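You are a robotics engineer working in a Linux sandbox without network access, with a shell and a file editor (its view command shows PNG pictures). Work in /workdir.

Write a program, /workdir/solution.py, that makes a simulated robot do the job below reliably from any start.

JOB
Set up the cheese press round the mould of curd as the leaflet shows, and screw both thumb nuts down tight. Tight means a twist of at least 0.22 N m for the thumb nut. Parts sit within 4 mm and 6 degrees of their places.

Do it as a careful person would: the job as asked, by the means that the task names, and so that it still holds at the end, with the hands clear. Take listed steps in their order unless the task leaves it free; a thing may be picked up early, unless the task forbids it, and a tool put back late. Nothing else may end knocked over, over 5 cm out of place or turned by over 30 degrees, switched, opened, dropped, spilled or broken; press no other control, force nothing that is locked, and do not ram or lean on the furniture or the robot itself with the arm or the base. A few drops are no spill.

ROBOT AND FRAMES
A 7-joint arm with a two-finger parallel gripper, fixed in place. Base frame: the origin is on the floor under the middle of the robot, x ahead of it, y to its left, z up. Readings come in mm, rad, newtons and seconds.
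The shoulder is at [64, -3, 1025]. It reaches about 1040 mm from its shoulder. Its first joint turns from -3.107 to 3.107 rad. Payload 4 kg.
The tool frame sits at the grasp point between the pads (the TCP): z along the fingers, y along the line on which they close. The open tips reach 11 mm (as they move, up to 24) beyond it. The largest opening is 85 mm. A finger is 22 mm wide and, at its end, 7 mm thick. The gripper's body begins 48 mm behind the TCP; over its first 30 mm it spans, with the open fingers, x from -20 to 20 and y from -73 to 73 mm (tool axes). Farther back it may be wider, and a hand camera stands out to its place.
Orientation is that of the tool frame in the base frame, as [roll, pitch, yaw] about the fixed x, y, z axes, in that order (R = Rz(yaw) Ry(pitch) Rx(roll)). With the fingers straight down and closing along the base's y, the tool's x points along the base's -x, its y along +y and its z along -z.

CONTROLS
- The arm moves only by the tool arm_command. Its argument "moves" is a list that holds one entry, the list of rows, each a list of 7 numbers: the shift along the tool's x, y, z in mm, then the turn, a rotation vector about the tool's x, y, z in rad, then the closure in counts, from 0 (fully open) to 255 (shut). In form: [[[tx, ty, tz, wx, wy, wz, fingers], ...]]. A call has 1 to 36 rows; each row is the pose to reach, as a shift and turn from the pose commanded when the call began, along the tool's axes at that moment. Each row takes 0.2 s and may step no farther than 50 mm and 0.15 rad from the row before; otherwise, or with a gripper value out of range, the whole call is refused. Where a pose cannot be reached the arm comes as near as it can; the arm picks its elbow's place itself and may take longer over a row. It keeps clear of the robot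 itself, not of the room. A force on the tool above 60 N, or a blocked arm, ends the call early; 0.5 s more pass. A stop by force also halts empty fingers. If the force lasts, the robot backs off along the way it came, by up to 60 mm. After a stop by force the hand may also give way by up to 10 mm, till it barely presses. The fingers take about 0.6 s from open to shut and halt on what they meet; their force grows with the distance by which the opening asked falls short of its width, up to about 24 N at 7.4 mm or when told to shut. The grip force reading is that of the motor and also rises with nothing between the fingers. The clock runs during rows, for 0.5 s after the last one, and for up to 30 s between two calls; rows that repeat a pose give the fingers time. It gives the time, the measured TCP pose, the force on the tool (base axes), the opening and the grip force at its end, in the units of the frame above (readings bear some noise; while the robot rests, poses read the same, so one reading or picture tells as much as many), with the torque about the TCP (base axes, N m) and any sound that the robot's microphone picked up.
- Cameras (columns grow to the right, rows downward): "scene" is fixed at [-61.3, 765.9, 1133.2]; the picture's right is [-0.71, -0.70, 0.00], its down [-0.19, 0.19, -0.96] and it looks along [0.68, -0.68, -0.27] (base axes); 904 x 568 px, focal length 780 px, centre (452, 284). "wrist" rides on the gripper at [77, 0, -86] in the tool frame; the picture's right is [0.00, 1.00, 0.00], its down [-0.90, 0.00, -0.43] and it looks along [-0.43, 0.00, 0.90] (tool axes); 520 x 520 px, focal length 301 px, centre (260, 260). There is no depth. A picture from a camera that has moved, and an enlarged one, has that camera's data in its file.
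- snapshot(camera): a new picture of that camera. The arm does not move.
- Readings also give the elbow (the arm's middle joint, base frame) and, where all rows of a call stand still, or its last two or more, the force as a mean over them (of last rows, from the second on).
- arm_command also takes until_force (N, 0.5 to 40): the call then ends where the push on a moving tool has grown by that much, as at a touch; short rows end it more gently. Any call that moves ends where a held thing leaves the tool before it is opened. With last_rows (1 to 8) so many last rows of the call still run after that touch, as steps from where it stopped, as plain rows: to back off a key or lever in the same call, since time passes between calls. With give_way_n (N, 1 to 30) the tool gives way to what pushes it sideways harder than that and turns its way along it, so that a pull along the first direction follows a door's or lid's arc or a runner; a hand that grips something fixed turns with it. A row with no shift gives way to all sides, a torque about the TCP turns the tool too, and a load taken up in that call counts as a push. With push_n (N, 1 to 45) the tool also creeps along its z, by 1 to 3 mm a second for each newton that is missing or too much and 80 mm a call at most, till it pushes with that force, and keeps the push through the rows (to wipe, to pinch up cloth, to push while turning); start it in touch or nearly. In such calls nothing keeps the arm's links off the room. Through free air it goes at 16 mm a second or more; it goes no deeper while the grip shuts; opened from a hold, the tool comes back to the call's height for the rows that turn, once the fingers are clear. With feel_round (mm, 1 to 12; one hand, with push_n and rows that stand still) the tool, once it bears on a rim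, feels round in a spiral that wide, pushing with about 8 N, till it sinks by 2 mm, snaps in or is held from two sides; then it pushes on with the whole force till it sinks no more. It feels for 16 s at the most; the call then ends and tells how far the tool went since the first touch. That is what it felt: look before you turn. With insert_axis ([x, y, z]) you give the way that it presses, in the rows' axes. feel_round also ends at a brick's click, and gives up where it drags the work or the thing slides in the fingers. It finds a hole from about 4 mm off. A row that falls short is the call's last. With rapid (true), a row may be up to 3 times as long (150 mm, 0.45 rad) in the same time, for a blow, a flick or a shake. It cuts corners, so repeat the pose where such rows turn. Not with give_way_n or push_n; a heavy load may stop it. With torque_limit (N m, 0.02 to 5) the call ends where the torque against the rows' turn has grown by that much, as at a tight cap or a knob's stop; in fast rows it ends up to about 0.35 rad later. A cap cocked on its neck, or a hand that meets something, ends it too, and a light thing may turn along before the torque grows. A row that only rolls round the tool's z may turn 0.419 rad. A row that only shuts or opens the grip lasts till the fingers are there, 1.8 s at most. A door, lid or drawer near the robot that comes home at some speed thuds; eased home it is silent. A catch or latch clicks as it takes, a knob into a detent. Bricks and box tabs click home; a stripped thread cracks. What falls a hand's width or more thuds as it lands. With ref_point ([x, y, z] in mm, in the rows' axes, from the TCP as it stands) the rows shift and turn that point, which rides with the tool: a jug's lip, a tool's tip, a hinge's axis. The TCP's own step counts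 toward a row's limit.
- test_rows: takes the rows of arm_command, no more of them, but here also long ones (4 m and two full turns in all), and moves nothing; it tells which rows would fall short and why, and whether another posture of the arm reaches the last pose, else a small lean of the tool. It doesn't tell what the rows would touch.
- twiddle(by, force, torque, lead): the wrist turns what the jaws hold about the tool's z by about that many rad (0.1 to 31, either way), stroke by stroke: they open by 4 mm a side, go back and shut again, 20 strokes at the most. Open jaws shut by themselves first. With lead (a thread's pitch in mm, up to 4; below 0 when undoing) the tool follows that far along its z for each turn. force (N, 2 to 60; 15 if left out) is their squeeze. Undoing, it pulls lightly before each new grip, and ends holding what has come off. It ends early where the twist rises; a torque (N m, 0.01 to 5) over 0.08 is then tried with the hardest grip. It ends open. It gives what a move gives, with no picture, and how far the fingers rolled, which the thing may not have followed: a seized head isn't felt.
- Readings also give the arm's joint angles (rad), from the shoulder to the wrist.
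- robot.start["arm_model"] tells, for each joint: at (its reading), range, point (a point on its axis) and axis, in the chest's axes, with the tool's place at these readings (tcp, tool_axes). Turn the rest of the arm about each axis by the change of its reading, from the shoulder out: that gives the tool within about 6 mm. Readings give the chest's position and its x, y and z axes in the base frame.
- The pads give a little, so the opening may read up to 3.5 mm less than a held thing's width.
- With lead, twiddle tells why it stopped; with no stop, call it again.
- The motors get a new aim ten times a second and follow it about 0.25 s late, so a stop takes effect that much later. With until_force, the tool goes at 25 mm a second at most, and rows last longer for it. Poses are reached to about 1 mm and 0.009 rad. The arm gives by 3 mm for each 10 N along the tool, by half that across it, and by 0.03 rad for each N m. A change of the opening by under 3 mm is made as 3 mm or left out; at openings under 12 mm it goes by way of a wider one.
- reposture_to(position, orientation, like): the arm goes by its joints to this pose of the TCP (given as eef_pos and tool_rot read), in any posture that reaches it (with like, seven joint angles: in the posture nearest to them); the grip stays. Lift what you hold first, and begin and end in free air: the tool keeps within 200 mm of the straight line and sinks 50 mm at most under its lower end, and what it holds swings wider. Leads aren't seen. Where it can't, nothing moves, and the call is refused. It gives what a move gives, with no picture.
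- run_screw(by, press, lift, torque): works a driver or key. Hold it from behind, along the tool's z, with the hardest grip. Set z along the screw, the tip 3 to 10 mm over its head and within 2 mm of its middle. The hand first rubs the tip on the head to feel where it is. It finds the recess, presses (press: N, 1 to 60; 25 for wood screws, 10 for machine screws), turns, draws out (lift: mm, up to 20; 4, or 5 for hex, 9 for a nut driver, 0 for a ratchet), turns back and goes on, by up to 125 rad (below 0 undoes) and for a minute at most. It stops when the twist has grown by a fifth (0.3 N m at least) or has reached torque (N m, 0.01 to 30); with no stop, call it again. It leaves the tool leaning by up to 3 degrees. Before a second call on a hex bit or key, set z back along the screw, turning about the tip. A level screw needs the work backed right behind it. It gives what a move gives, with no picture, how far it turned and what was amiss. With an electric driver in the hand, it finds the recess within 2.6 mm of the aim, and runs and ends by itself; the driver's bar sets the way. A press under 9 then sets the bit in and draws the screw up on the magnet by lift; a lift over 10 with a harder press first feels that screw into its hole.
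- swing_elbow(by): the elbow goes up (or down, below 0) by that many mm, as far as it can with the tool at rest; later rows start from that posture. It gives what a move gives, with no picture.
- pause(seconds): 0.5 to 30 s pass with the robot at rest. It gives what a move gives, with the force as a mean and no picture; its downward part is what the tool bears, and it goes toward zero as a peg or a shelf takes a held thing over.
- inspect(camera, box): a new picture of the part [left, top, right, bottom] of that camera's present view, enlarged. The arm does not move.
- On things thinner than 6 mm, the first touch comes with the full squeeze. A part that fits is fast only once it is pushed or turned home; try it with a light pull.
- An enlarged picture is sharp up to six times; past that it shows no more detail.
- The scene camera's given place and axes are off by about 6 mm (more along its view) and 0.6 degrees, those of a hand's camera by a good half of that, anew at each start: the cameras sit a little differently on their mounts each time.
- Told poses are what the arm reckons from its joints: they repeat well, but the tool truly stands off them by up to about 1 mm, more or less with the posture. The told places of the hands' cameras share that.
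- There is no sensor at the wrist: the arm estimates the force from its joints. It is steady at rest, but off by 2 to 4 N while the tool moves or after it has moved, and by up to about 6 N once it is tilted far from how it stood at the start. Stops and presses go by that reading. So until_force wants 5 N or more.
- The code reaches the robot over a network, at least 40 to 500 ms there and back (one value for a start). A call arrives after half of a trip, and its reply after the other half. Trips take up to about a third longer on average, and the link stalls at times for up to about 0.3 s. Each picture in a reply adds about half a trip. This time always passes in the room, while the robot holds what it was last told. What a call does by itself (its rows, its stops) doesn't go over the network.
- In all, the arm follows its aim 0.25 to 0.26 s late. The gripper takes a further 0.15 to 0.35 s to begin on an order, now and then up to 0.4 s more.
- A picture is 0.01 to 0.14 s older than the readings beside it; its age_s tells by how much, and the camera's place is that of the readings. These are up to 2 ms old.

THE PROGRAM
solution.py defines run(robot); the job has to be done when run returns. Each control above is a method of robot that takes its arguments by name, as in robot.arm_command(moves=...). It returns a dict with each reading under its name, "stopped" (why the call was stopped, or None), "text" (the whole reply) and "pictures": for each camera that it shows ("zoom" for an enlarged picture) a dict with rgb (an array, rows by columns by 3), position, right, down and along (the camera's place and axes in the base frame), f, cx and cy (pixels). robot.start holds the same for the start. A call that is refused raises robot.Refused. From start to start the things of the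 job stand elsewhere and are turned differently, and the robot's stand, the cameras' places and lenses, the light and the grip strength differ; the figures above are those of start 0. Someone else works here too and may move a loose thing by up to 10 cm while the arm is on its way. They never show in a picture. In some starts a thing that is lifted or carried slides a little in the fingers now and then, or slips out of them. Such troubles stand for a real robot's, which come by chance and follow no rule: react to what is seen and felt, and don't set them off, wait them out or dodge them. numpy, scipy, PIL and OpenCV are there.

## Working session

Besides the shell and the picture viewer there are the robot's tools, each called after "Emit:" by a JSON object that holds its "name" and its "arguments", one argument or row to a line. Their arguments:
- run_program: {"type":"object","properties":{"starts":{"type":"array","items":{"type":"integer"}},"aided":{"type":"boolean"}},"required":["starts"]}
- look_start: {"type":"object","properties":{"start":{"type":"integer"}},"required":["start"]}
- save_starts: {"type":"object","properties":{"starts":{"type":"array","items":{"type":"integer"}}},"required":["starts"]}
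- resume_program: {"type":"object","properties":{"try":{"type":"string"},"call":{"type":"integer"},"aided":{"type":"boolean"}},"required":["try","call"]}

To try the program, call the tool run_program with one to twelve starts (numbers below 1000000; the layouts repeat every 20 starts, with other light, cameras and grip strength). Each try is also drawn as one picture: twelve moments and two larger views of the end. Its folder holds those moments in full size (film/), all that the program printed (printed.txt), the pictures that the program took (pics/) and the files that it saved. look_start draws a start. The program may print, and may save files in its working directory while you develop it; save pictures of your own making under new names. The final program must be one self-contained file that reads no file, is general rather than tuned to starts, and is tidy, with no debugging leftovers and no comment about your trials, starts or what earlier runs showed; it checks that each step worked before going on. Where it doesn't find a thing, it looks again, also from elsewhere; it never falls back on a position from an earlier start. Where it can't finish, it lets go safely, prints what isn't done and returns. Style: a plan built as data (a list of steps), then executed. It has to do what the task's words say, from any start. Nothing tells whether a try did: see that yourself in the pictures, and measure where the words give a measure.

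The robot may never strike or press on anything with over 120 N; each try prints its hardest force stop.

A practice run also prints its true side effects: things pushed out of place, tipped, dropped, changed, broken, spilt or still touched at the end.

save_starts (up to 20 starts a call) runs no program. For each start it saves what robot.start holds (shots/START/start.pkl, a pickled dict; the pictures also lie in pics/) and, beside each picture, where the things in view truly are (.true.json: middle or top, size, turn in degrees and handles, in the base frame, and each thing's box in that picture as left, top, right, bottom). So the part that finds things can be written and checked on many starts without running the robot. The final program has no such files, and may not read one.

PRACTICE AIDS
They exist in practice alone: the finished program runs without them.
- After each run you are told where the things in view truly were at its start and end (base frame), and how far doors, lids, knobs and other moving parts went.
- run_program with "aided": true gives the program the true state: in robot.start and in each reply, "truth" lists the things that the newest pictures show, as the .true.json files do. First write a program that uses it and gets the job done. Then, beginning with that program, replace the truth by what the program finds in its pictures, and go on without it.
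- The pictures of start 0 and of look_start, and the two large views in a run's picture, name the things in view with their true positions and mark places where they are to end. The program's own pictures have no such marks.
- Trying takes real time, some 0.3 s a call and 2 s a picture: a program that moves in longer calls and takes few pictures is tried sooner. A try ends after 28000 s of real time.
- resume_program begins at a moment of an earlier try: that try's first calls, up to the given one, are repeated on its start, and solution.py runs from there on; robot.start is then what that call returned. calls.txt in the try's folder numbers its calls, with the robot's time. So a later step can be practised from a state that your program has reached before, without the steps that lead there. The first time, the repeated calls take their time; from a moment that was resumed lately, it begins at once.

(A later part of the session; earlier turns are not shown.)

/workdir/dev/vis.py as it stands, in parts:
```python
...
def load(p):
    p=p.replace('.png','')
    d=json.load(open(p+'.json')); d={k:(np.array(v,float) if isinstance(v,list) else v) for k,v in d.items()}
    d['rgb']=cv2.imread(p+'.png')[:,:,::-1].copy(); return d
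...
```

View /workdir/start0/pics/000_scene.png

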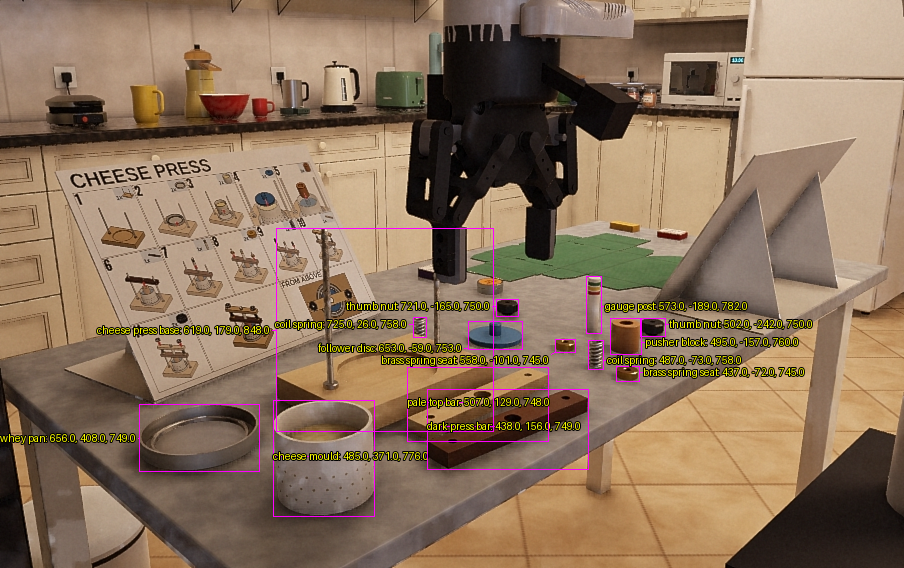

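```bash
cd /workdir; cat dev/vis.py dev/sheet.py; python3 -c "
import json
for x in json.load(open('shots/0/pics/000_scene.true.json'))['things']: print(x)
"; ls runs/009_start1/pics | head -50; ls runs/005_start0 runs/005_start0/pics
```

```text
import cv2,json,numpy as np
def load(p):
    p=p.replace('.png','')
    d=json.load(open(p+'.json')); d={k:(np.array(v,float) if isinstance(v,list) else v) for k,v in d.items()}
    d['rgb']=cv2.imread(p+'.png')[:,:,::-1].copy(); return d
def proj(c,P):
    v=np.asarray(P,float)-c['position']; z=v@c['along']
    return np.stack([c['cx']+c['f']*(v@c['right'])/z,c['cy']+c['f']*(v@c['down'])/z],-1)
def back(c,uv,z):
    uv=np.asarray(uv,float)
    d=c['along']+(uv[...,:1]-c['cx'])/c['f']*c['right']+(uv[...,1:]-c['cy'])/c['f']*c['down']
    return c['position']+d*((z-c['position'][2])/d[...,2:])
def rect(c,ctr,z,half,n=500,hy=None):
    s=np.linspace(-half,half,n); s2=s if hy is None else np.arange(-hy,hy,s[1]-s[0])
    Y,X=np.meshgrid(ctr[1]+s,ctr[0]+s2)
    uv=proj(c,np.stack([X,Y,np.full_like(X,z)],-1)).astype('f4')-.5
    return cv2.remap(c['rgb'],uv[...,0],uv[...,1],cv2.INTER_LINEAR)
def samp(c,P):
    uv=proj(c,P).astype('f4')-.5
    return cv2.remap(c['rgb'].astype('f4'),uv[...,0],uv[...,1],cv2.INTER_LINEAR)
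def circ(c,ctr,z,r,w=3,it=4,arc=None):
    ctr=np.array(ctr[:2],float); a=np.linspace(0,2*np.pi,120,endpoint=False) if arc is None else np.radians(np.linspace(*arc,100))
    n=np.stack([np.cos(a),np.sin(a)],-1)
    for k in range(it):
        s=np.linspace(-w,w,81)
        xy=ctr+n[:,None]*(r+s)[None,:,None]
        v=samp(c,np.concatenate([xy,np.full(xy.shape[:2]+(1,),z)],-1))
        g=np.linalg.norm(cv2.GaussianBlur(np.gradient(v,axis=1),(5,3),0),axis=2)
        d=s[g.argmax(1)]; A=np.c_[n,np.ones(len(a))]; W=np.ones(len(a))
        for j in range(10):
            x=np.linalg.lstsq(A*W[:,None],d*W,rcond=None)[0]; W=1/(1+((d-A@x)/(w*.1))**2)
        ctr=ctr+x[:2]; r+=x[2]; w*=.7
    return np.round(ctr,2),round(r,2),round(W.mean(),2)
import sys,cv2,numpy as np
def sheet(paths,out,cols=3,w=520,label=True):
    ims=[]
    for p in paths:
        im=cv2.imread(p) if isinstance(p,str) else p
        im=cv2.resize(im,(w,int(im.shape[0]*w/im.shape[1])),interpolation=cv2.INTER_AREA)
        if label and isinstance(p,str): cv2.putText(im,p.split('/')[-1][:-4],(3,14),0,.5,(0,255,255),1)
        ims.append(im)
    rows=[]
    for i in range(0,len(ims),cols):
        r=ims[i:i+cols]; h=max(x.shape[0] for x in r)
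        r=[np.pad(x,((0,h-x.shape[0]),(0,0),(0,0))) for x in r]
        r=np.hstack(r); rows.append(np.pad(r,((0,0),(0,cols*w-r.shape[1]),(0,0))))
    cv2.imwrite(out,np.vstack(rows))
if __name__=='__main__':
    sheet(sys.argv[4:],sys.argv[1],int(sys.argv[2]),int(sys.argv[3]))
{'name': 'cheese press base', 'centre': [619.0, 179.0, 848.0], 'size': [220.0, 150.0, 217.0], 'yaw': -90.0, 'tilt': 0, 'foot_top_z': [740.0, 957.0], 'box': [276, 228, 493, 431]}
{'name': 'gauge post', 'centre': [573.0, -189.0, 782.0], 'size': [18.0, 18.0, 85.0], 'yaw': -105.0, 'tilt': 0, 'foot_top_z': [740.0, 825.0], 'box': [586, 276, 601, 333]}
{'name': 'whey pan', 'centre': [656.0, 408.0, 749.0], 'size': [120.0, 120.0, 18.0], 'yaw': 170.0, 'tilt': 0, 'foot_top_z': [740.0, 758.0], 'box': [139, 404, 259, 471]}
{'name': 'cheese mould', 'centre': [485.0, 371.0, 776.0], 'size': [90.0, 90.0, 72.0], 'yaw': 168.0, 'tilt': 0, 'foot_top_z': [740.0, 812.0], 'box': [273, 400, 374, 516]}
{'name': 'follower disc', 'centre': [653.0, -59.0, 753.0], 'size': [80.0, 80.0, 26.0], 'yaw': 46.0, 'tilt': 0, 'foot_top_z': [740.0, 766.0], 'box': [468, 321, 522, 349]}
{'name': 'pusher block', 'centre': [495.0, -157.0, 760.0], 'size': [40.0, 40.0, 40.0], 'yaw': 106.0, 'tilt': 0, 'foot_top_z': [740.0, 780.0], 'box': [610, 318, 641, 354]}
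{'name': 'dark press bar', 'centre': [438.0, 156.0, 749.0], 'size': [210.0, 34.0, 18.0], 'yaw': -96.0, 'tilt': 0, 'foot_top_z': [740.0, 758.0], 'box': [427, 389, 588, 469]}
{'name': 'pale top bar', 'centre': [507.0, 129.0, 748.0], 'size': [210.0, 34.0, 16.0], 'yaw': -90.0, 'tilt': 0, 'foot_top_z': [740.0, 756.0], 'box': [407, 367, 548, 441]}
{'name': 'brass spring seat', 'centre': [437.0, -72.0, 745.0], 'size': [28.0, 28.0, 10.0], 'yaw': 82.0, 'tilt': 0, 'foot_top_z': [740.0, 750.0], 'box': [616, 366, 639, 381]}
{'name': 'coil spring', 'centre': [725.0, 26.0, 758.0], 'size': [19.0, 19.0, 36.0], 'yaw': 30.0, 'tilt': 0, 'foot_top_z': [740.0, 776.0], 'box': [413, 317, 426, 337]}
{'name': 'brass spring seat', 'centre': [558.0, -101.0, 745.0], 'size': [28.0, 28.0, 10.0], 'yaw': -103.0, 'tilt': 0, 'foot_top_z': [740.0, 750.0], 'box': [555, 339, 575, 352]}
{'name': 'coil spring', 'centre': [487.0, -73.0, 758.0], 'size': [19.0, 19.0, 36.0], 'yaw': 9.0, 'tilt': 0, 'foot_top_z': [740.0, 776.0], 'box': [588, 340, 603, 369]}
{'name': 'thumb nut', 'centre': [721.0, -165.0, 750.0], 'size': [36.0, 36.0, 20.0], 'yaw': -151.0, 'tilt': 0, 'foot_top_z': [740.0, 760.0], 'box': [496, 299, 518, 316]}
{'name': 'thumb nut', 'centre': [502.0, -242.0, 750.0], 'size': [36.0, 36.0, 20.0], 'yaw': -138.0, 'tilt': 0, 'foot_top_z': [740.0, 760.0], 'box': [640, 318, 665, 336]}
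000_scene.json
000_scene.png
000_wrist.json
000_wrist.png
006_zoom.json
006_zoom.png
008_zoom.json
008_zoom.png
011_zoom.json
011_zoom.png
013_zoom.json
013_zoom.png
016_zoom.json
016_zoom.png
018_zoom.json
018_zoom.png
020_zoom.json
020_zoom.png
023_zoom.json
023_zoom.png
025_zoom.json
025_zoom.png
028_zoom.json
028_zoom.png
032_zoom.json
032_zoom.png
035_zoom.json
035_zoom.png
037_zoom.json
037_zoom.png
040_zoom.json
040_zoom.png
042_zoom.json
042_zoom.png
045_zoom.json
045_zoom.png
047_zoom.json
047_zoom.png
050_zoom.json
050_zoom.png
052_zoom.json
052_zoom.png
055_zoom.json
055_zoom.png
057_zoom.json
057_zoom.png
060_zoom.json
060_zoom.png
062_zoom.json
062_zoom.png
runs/005_start0:
calls.txt
film
film.png
pics
printed.txt
solution.py

runs/005_start0/pics:
000_scene.json
000_scene.png
000_wrist.json
000_wrist.png
005_wrist.json
005_wrist.png
007_wrist.json
007_wrist.png
010_wrist.json
010_wrist.png
012_wrist.json
012_wrist.png
014_wrist.json
014_wrist.png
021_wrist.json
021_wrist.png
026_wrist.json
026_wrist.png
027_zoom.json
027_zoom.png
028_zoom.json
028_zoom.png
034_wrist.json
034_wrist.png
037_zoom.json
037_zoom.png
039_zoom.json
039_zoom.png
043_wrist.json
043_wrist.png
049_wrist.json
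049_wrist.png
055_wrist.json
055_wrist.png
056_zoom.json
056_zoom.png
057_zoom.json
057_zoom.png
062_wrist.json
062_wrist.png
065_zoom.json
065_zoom.png
067_zoom.json
067_zoom.png
071_wrist.json
071_wrist.png
077_wrist.json
077_wrist.png
083_wrist.json
083_wrist.png
084_zoom.json
084_zoom.png
085_zoom.json
085_zoom.png
090_wrist.json
090_wrist.png
093_zoom.json
093_zoom.png
096_zoom.json
096_zoom.png
099_wrist.json
099_wrist.png
106_wrist.json
106_wrist.png
111_wrist.json
111_wrist.png
112_zoom.json
112_zoom.png
113_zoom.json
113_zoom.png
118_wrist.json
118_wrist.png
122_zoom.json
122_zoom.png
124_zoom.json
124_zoom.png
127_wrist.json
127_wrist.png
133_wrist.json
133_wrist.png
139_wrist.json
139_wrist.png
140_zoom.json
140_zoom.png
141_zoom.json
141_zoom.png
146_wrist.json
146_wrist.png
149_zoom.json
149_zoom.png
153_zoom.json
153_zoom.png
156_wrist.json
156_wrist.png
158_zoom.json
158_zoom.png
```

```bash
cd /workdir; python3 dev/sheet.py v/a.png 4 450 $(ls runs/009_start1/pics/*zoom.png | head -12); python3 dev/sheet.py v/b.png 5 380 $(ls runs/005_start0/pics/*_wrist.png runs/005_start0/pics/*zoom.png | sort | sed -n 7,46p)
```

```text
(no output)
```

View /workdir/v/a.png

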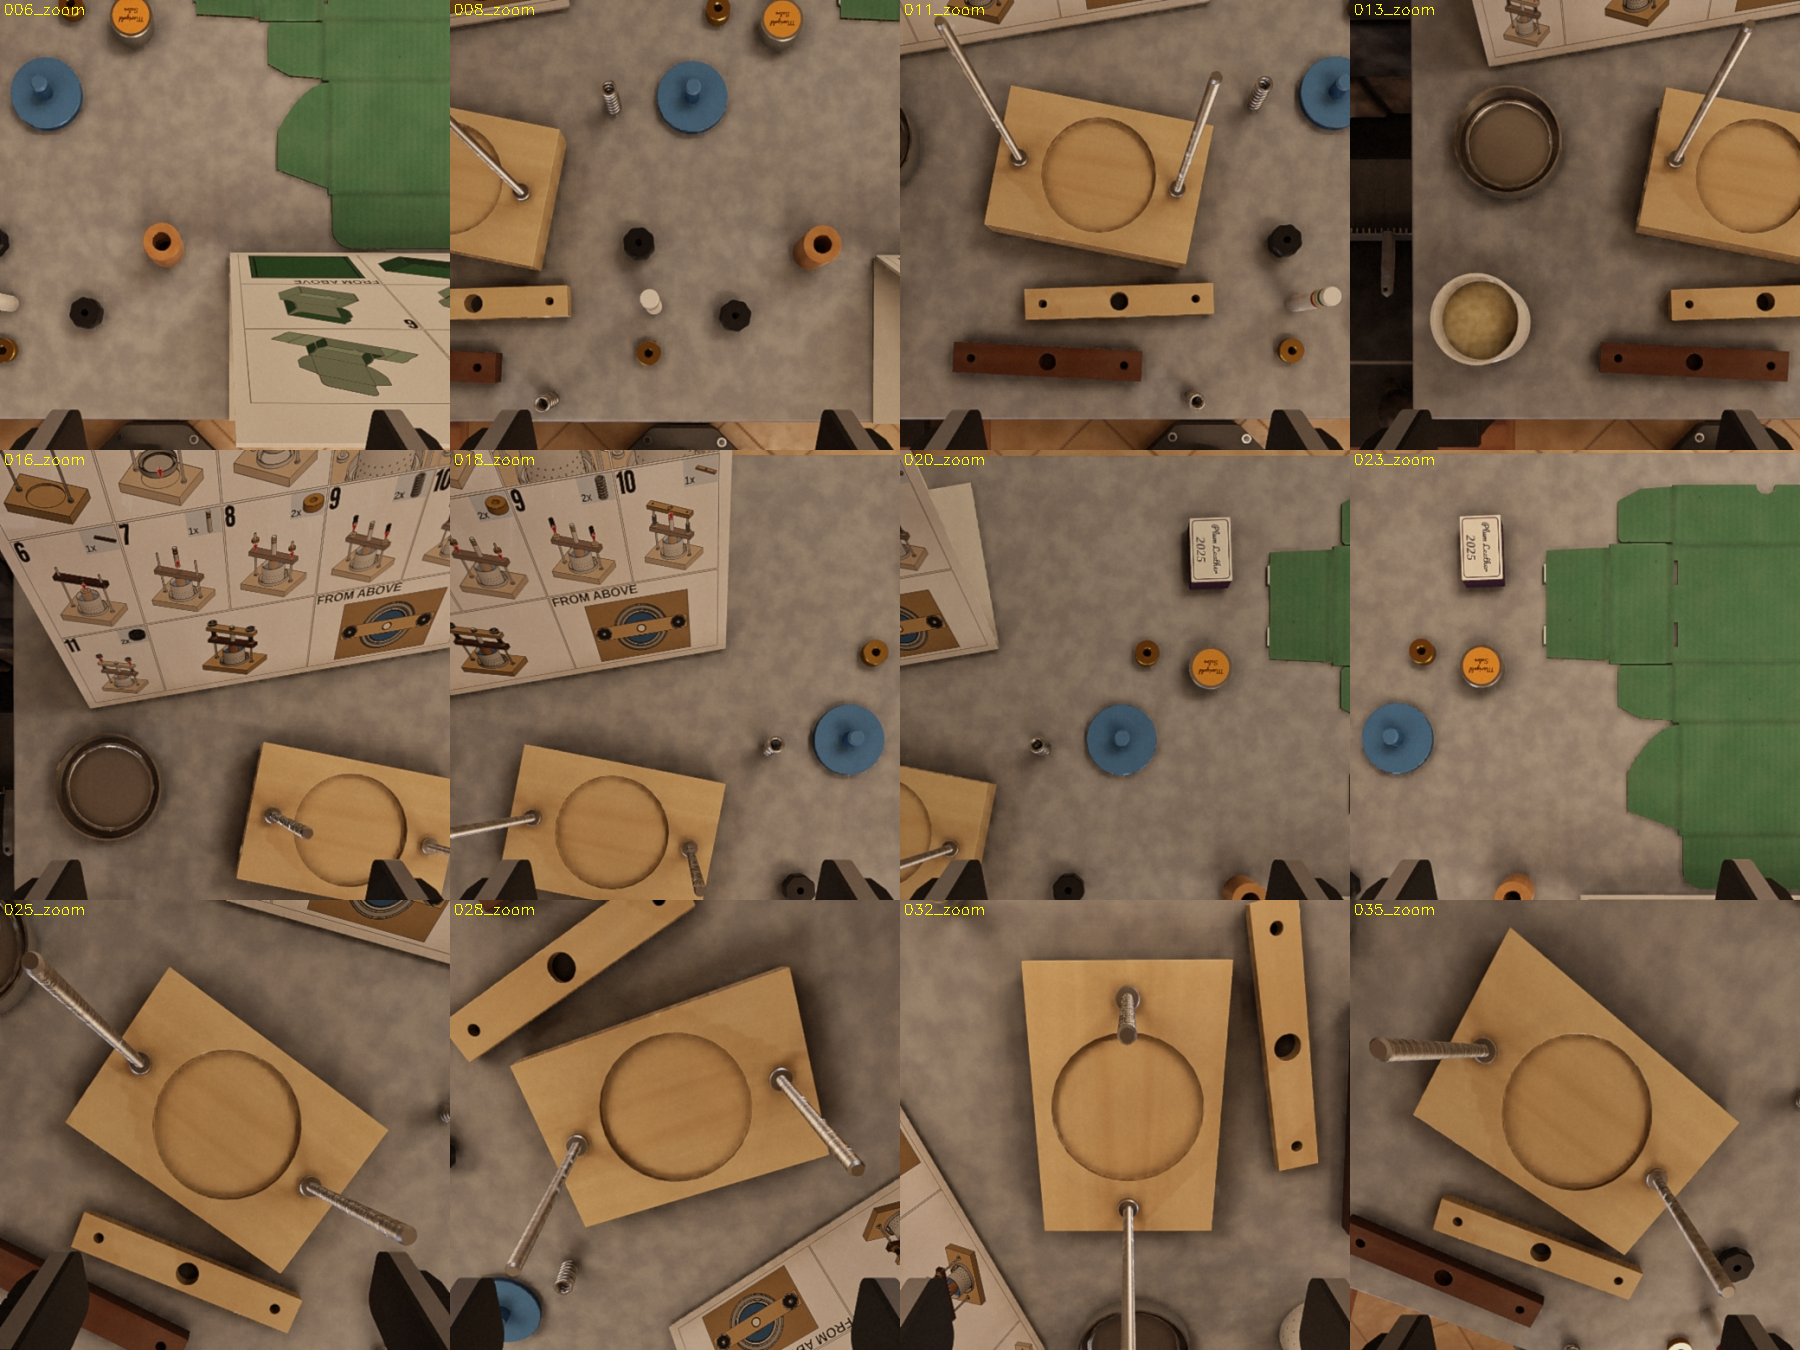

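View /workdir/v/b.png

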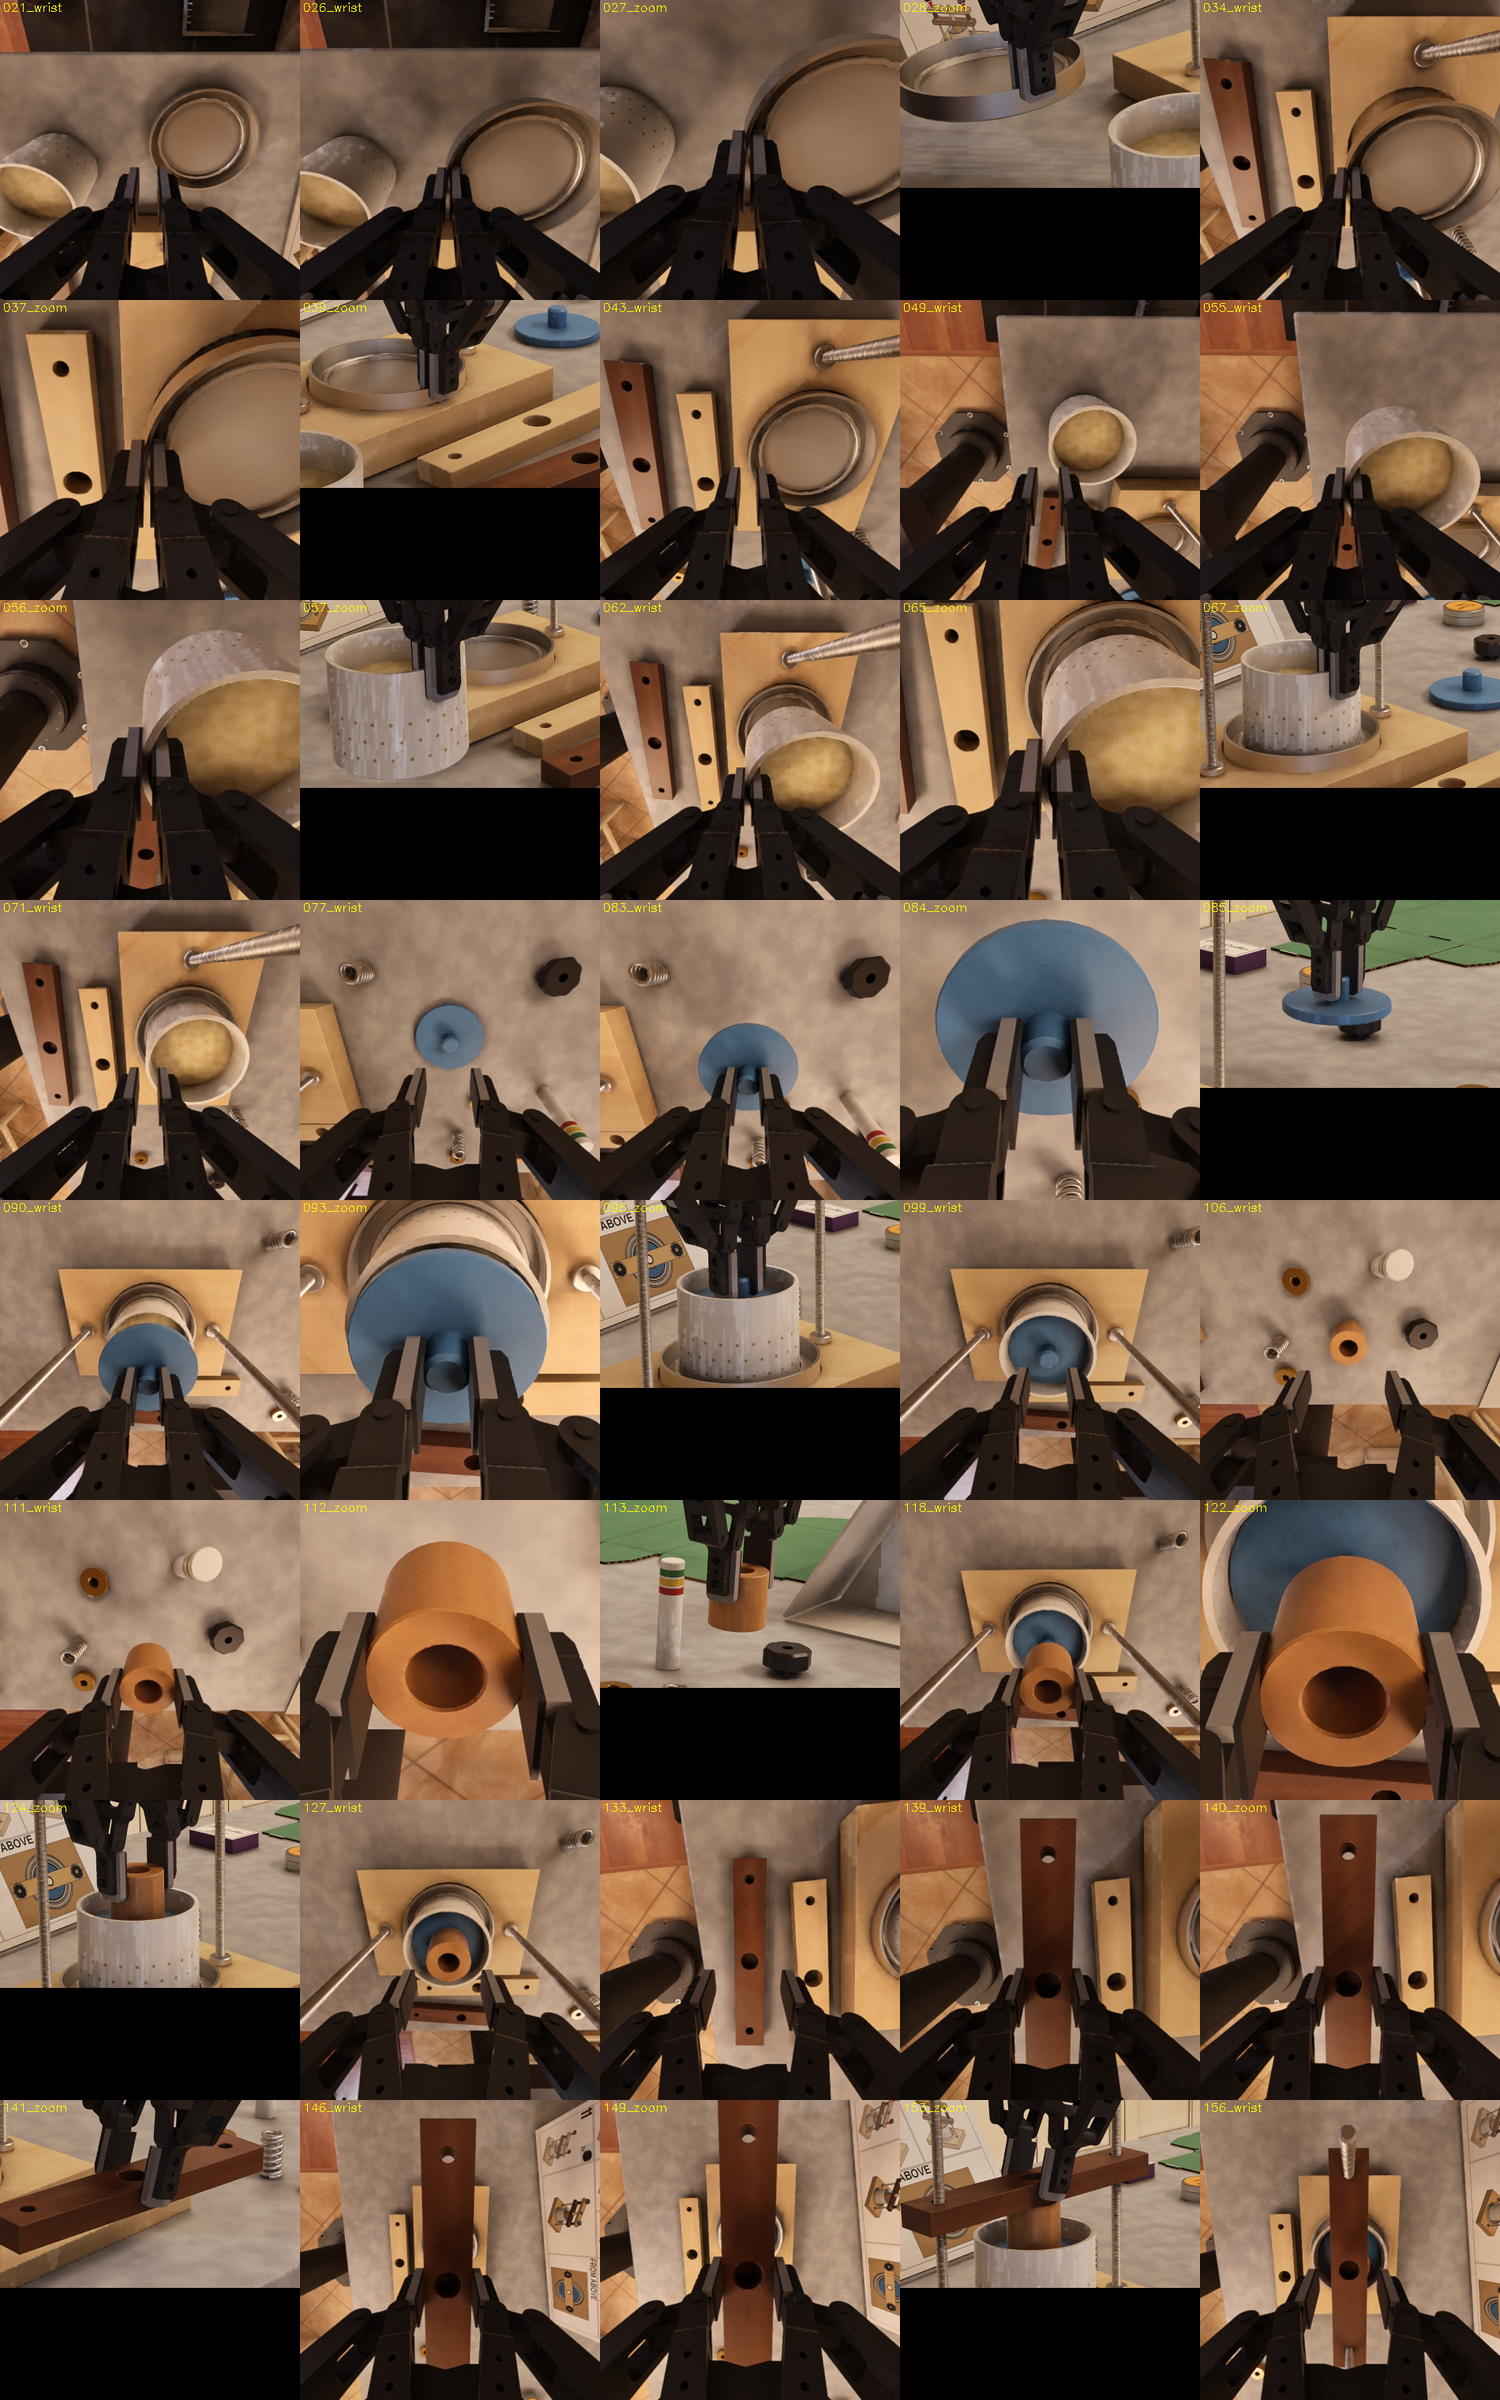

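```bash
cd /workdir; python3 -c "
import pickle,numpy as np
for s in (0,5,13):
    d=pickle.load(open(f'shots/{s}/start.pkl','rb'))
    if s==0: print(d.keys()); print(d['arm_model'])
    print(d['eef_pos'],d['joint angles'],d['chest position'],d['pictures']['scene']['position'],d['pictures']['scene']['f'],d['pictures']['wrist']['f'])
print([ (s,pickle.load(open(f'shots/{s}/start.pkl','rb'))['chest position']) for s in range(20)])
print([ (s,np.round(pickle.load(open(f'shots/{s}/start.pkl','rb'))['eef_pos']).tolist()) for s in range(20)])
"; head -c 1500 runs/008_start0/printed.txt; cat runs/009_start1/pics/006_zoom.json
```

```text
dict_keys(['stopped', 'text', 'time_s', 'eef_pos', 'tool_rot', 'wrist_force', 'wrist_torque', 'grip_width', 'grip_force', 'joint angles', 'elbow', 'chest position', 'chest axes', 'pictures', 'arm_model'])
{'at': [0.98332, 0.32114, -0.04485, 1.61687, 0.01536, 1.20218, 2.10993], 'range': [[-3.05433, 3.05433], [-2.19911, 2.19911], [-3.05433, 3.05433], [0.03491, 2.53073], [-3.05433, 3.05433], [-2.04204, 2.04204], [-3.05433, 3.05433]], 'point': [[60.0, 0.0, -128.4], [64.5, -3.0, 0.0], [106.6, 48.8, 199.6], [137.9, 107.4, 399.3], [232.4, 277.6, 324.6], [283.1, 362.5, 286.6], [283.1, 362.8, 119.2]], 'axis': [[0.0, 0.0, 1.0], [-0.8324, 0.5542, 0.0], [-0.175, -0.2628, -0.9489], [-0.8551, 0.5182, 0.0142], [-0.4794, -0.8009, 0.3588], [-0.858, 0.5136, -0.0001], [-0.001, -0.0014, 1.0]], 'slides': [False, False, False, False, False, False, False], 'tcp': [283.2, 363.0, -22.9], 'tool_axes': [[-1.0, 0.0002, -0.001], [0.0002, 1.0, 0.0014], [0.001, 0.0014, -1.0]]}
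[283.1, 362.8, 1001.9] [0.983, 0.321, -0.045, 1.616, 0.016, 1.203, 2.11] [-0.0, 0.1, 1024.7] [ -61.3  765.9 1133.2] 780.3 300.7
[441.3, 127.5, 1015.2] [-0.234, 0.347, -0.754, 1.642, 0.248, 1.251, 2.571] [-0.1, -0.1, 1024.7] [ 209.2 1060.9 1087.1] 780.3 300.7
[435.8, 146.5, 1059.2] [-0.365, 0.408, -1.08, 1.529, 0.365, 1.421, 2.409] [-0.1, 0.1, 1024.8] [  55.8  994.7 1175. ] 780.3 300.7
[(0, [-0.0, 0.1, 1024.7]), (1, [-0.0, 0.2, 1024.8]), (2, [-0.1, -0.0, 1024.8]), (3, [0.2, 0.1, 1024.8]), (4, [0.1, 0.1, 1024.9]), (5, [-0.1, -0.1, 1024.7]), (6, [0.1, 0.1, 1024.8]), (7, [0.0, -0.0, 1024.9]), (8, [0.1, 0.0, 1024.8]), (9, [0.0, 0.1, 1025.0]), (10, [-0.2, 0.2, 1024.7]), (11, [0.2, -0.2, 1024.8]), (12, [-0.1, 0.0, 1024.8]), (13, [-0.1, 0.1, 1024.8]), (14, [0.1, 0.2, 1024.8]), (15, [0.1, 0.1, 1024.8]), (16, [-0.2, -0.1, 1024.7]), (17, [-0.1, -0.0, 1025.0]), (18, [-0.1, 0.0, 1024.8]), (19, [-0.0, -0.1, 1024.9])]
[(0, [283.0, 363.0, 1002.0]), (1, [486.0, 238.0, 1073.0]), (2, [541.0, 48.0, 997.0]), (3, [465.0, -56.0, 1095.0]), (4, [278.0, 429.0, 1030.0]), (5, [441.0, 128.0, 1015.0]), (6, [511.0, -186.0, 1016.0]), (7, [242.0, 391.0, 1056.0]), (8, [465.0, -66.0, 1086.0]), (9, [453.0, -309.0, 1070.0]), (10, [269.0, 373.0, 1077.0]), (11, [433.0, -157.0, 1082.0]), (12, [474.0, -267.0, 1030.0]), (13, [436.0, 146.0, 1059.0]), (14, [393.0, 362.0, 1008.0]), (15, [270.0, 418.0, 996.0]), (16, [458.0, -154.0, 1042.0]), (17, [298.0, 350.0, 1042.0]), (18, [263.0, 377.0, 1078.0]), (19, [314.0, 336.0, 1097.0])]
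touch t 579.6 p [618.5, 94.6, 984.7] F [0.9, 0.2, 2.1] T [-0.08, 0.01, 0.18] w 35.1 23.2 stopped in row 9: the force on the tool changed by as much as was asked; the commanded pose now lies on the row's line, as far along as the tool got
leaned t 581.8 p [617.1, 95.0, 985.1] F [-0.6, 0.1, 0.1] T [0.24, -0.07, 0.18] w 48.1 0.0
tw {'by': 31, 'lead': 1.25, 'torque': 0.35} t 647.9 p [618.4, 95.6, 983.3] F [-0.3, -1.1, -0.4] T [0.27, 0.12, 0.0] w 52.2 0.0 mean force: [-0.3, -1.18, -0.34] fingers rolled: 15.708 strokes: 6
[-3.13, 0.101, -3.136] 145
[('cheese pr', [619.0, 180.0, 848.0], -90.0, 0), ('dark pres', [619.0, 179.0, 876.0], -90.0, 2), ('pale top ', [619.0, 180.0, 939.0], -90.0, 2), ('thumb nut', [619.0, 265.0, 955.0], 65.0, 0), ('thumb nut', [619.0, 95.0, 961.0], 45.0, 0)]
tw {'by': 31, 'lead': 1.25, 'torque': 0.35} t 728.8 p [618.3, 95.0, 981.3] F [0.0, -1.1, -1.1] T [0.24, -0.15, 0.08] w 52.5 0.0 mean force: [0.38, -0.99, -0.8] fingers rolled: 10.524 strokes: 8
[-3.064, -0.052, -1.103] 302
[('cheese pr', [619.0, 180.0, 848.0], -90.0, 0), ('dark pres', [619.0, 180.0, 875.0], -90.0, 1), ('pale top ', [619.0, 180.0, 938.0], -90.0, 1), ('thumb nut', [620.0, 265.0, 955.0], 65.0, 0), ('thumb nut', [619.0, 95.0, 958.0], 101.0, 0)]
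tw {'by': 31, 'lead': 1.25, 'torque': 0.35} t 785.2 p [618.9, 94.8, 980.4] F [0.4, -0.8, -0.2] T [0.34, 0.22, 0.08] w 53.3 0.0 mean force: [0.38, -0.79, -0.23] fingers rolled: 5.166 strokes: 7 stopped: it turns too hard, or the strokes slip, at about {"position": [473.6, -199.0, 1202.0], "right": [0.002, -1.0, 0.0026], "down": [-1.0, -0.002, 0.0058], "along": [-0.0058, -0.0027, -1.0], "f": 459.9, "cx": 260.0, "cy": 397.6, "age_s": 0.035}
```

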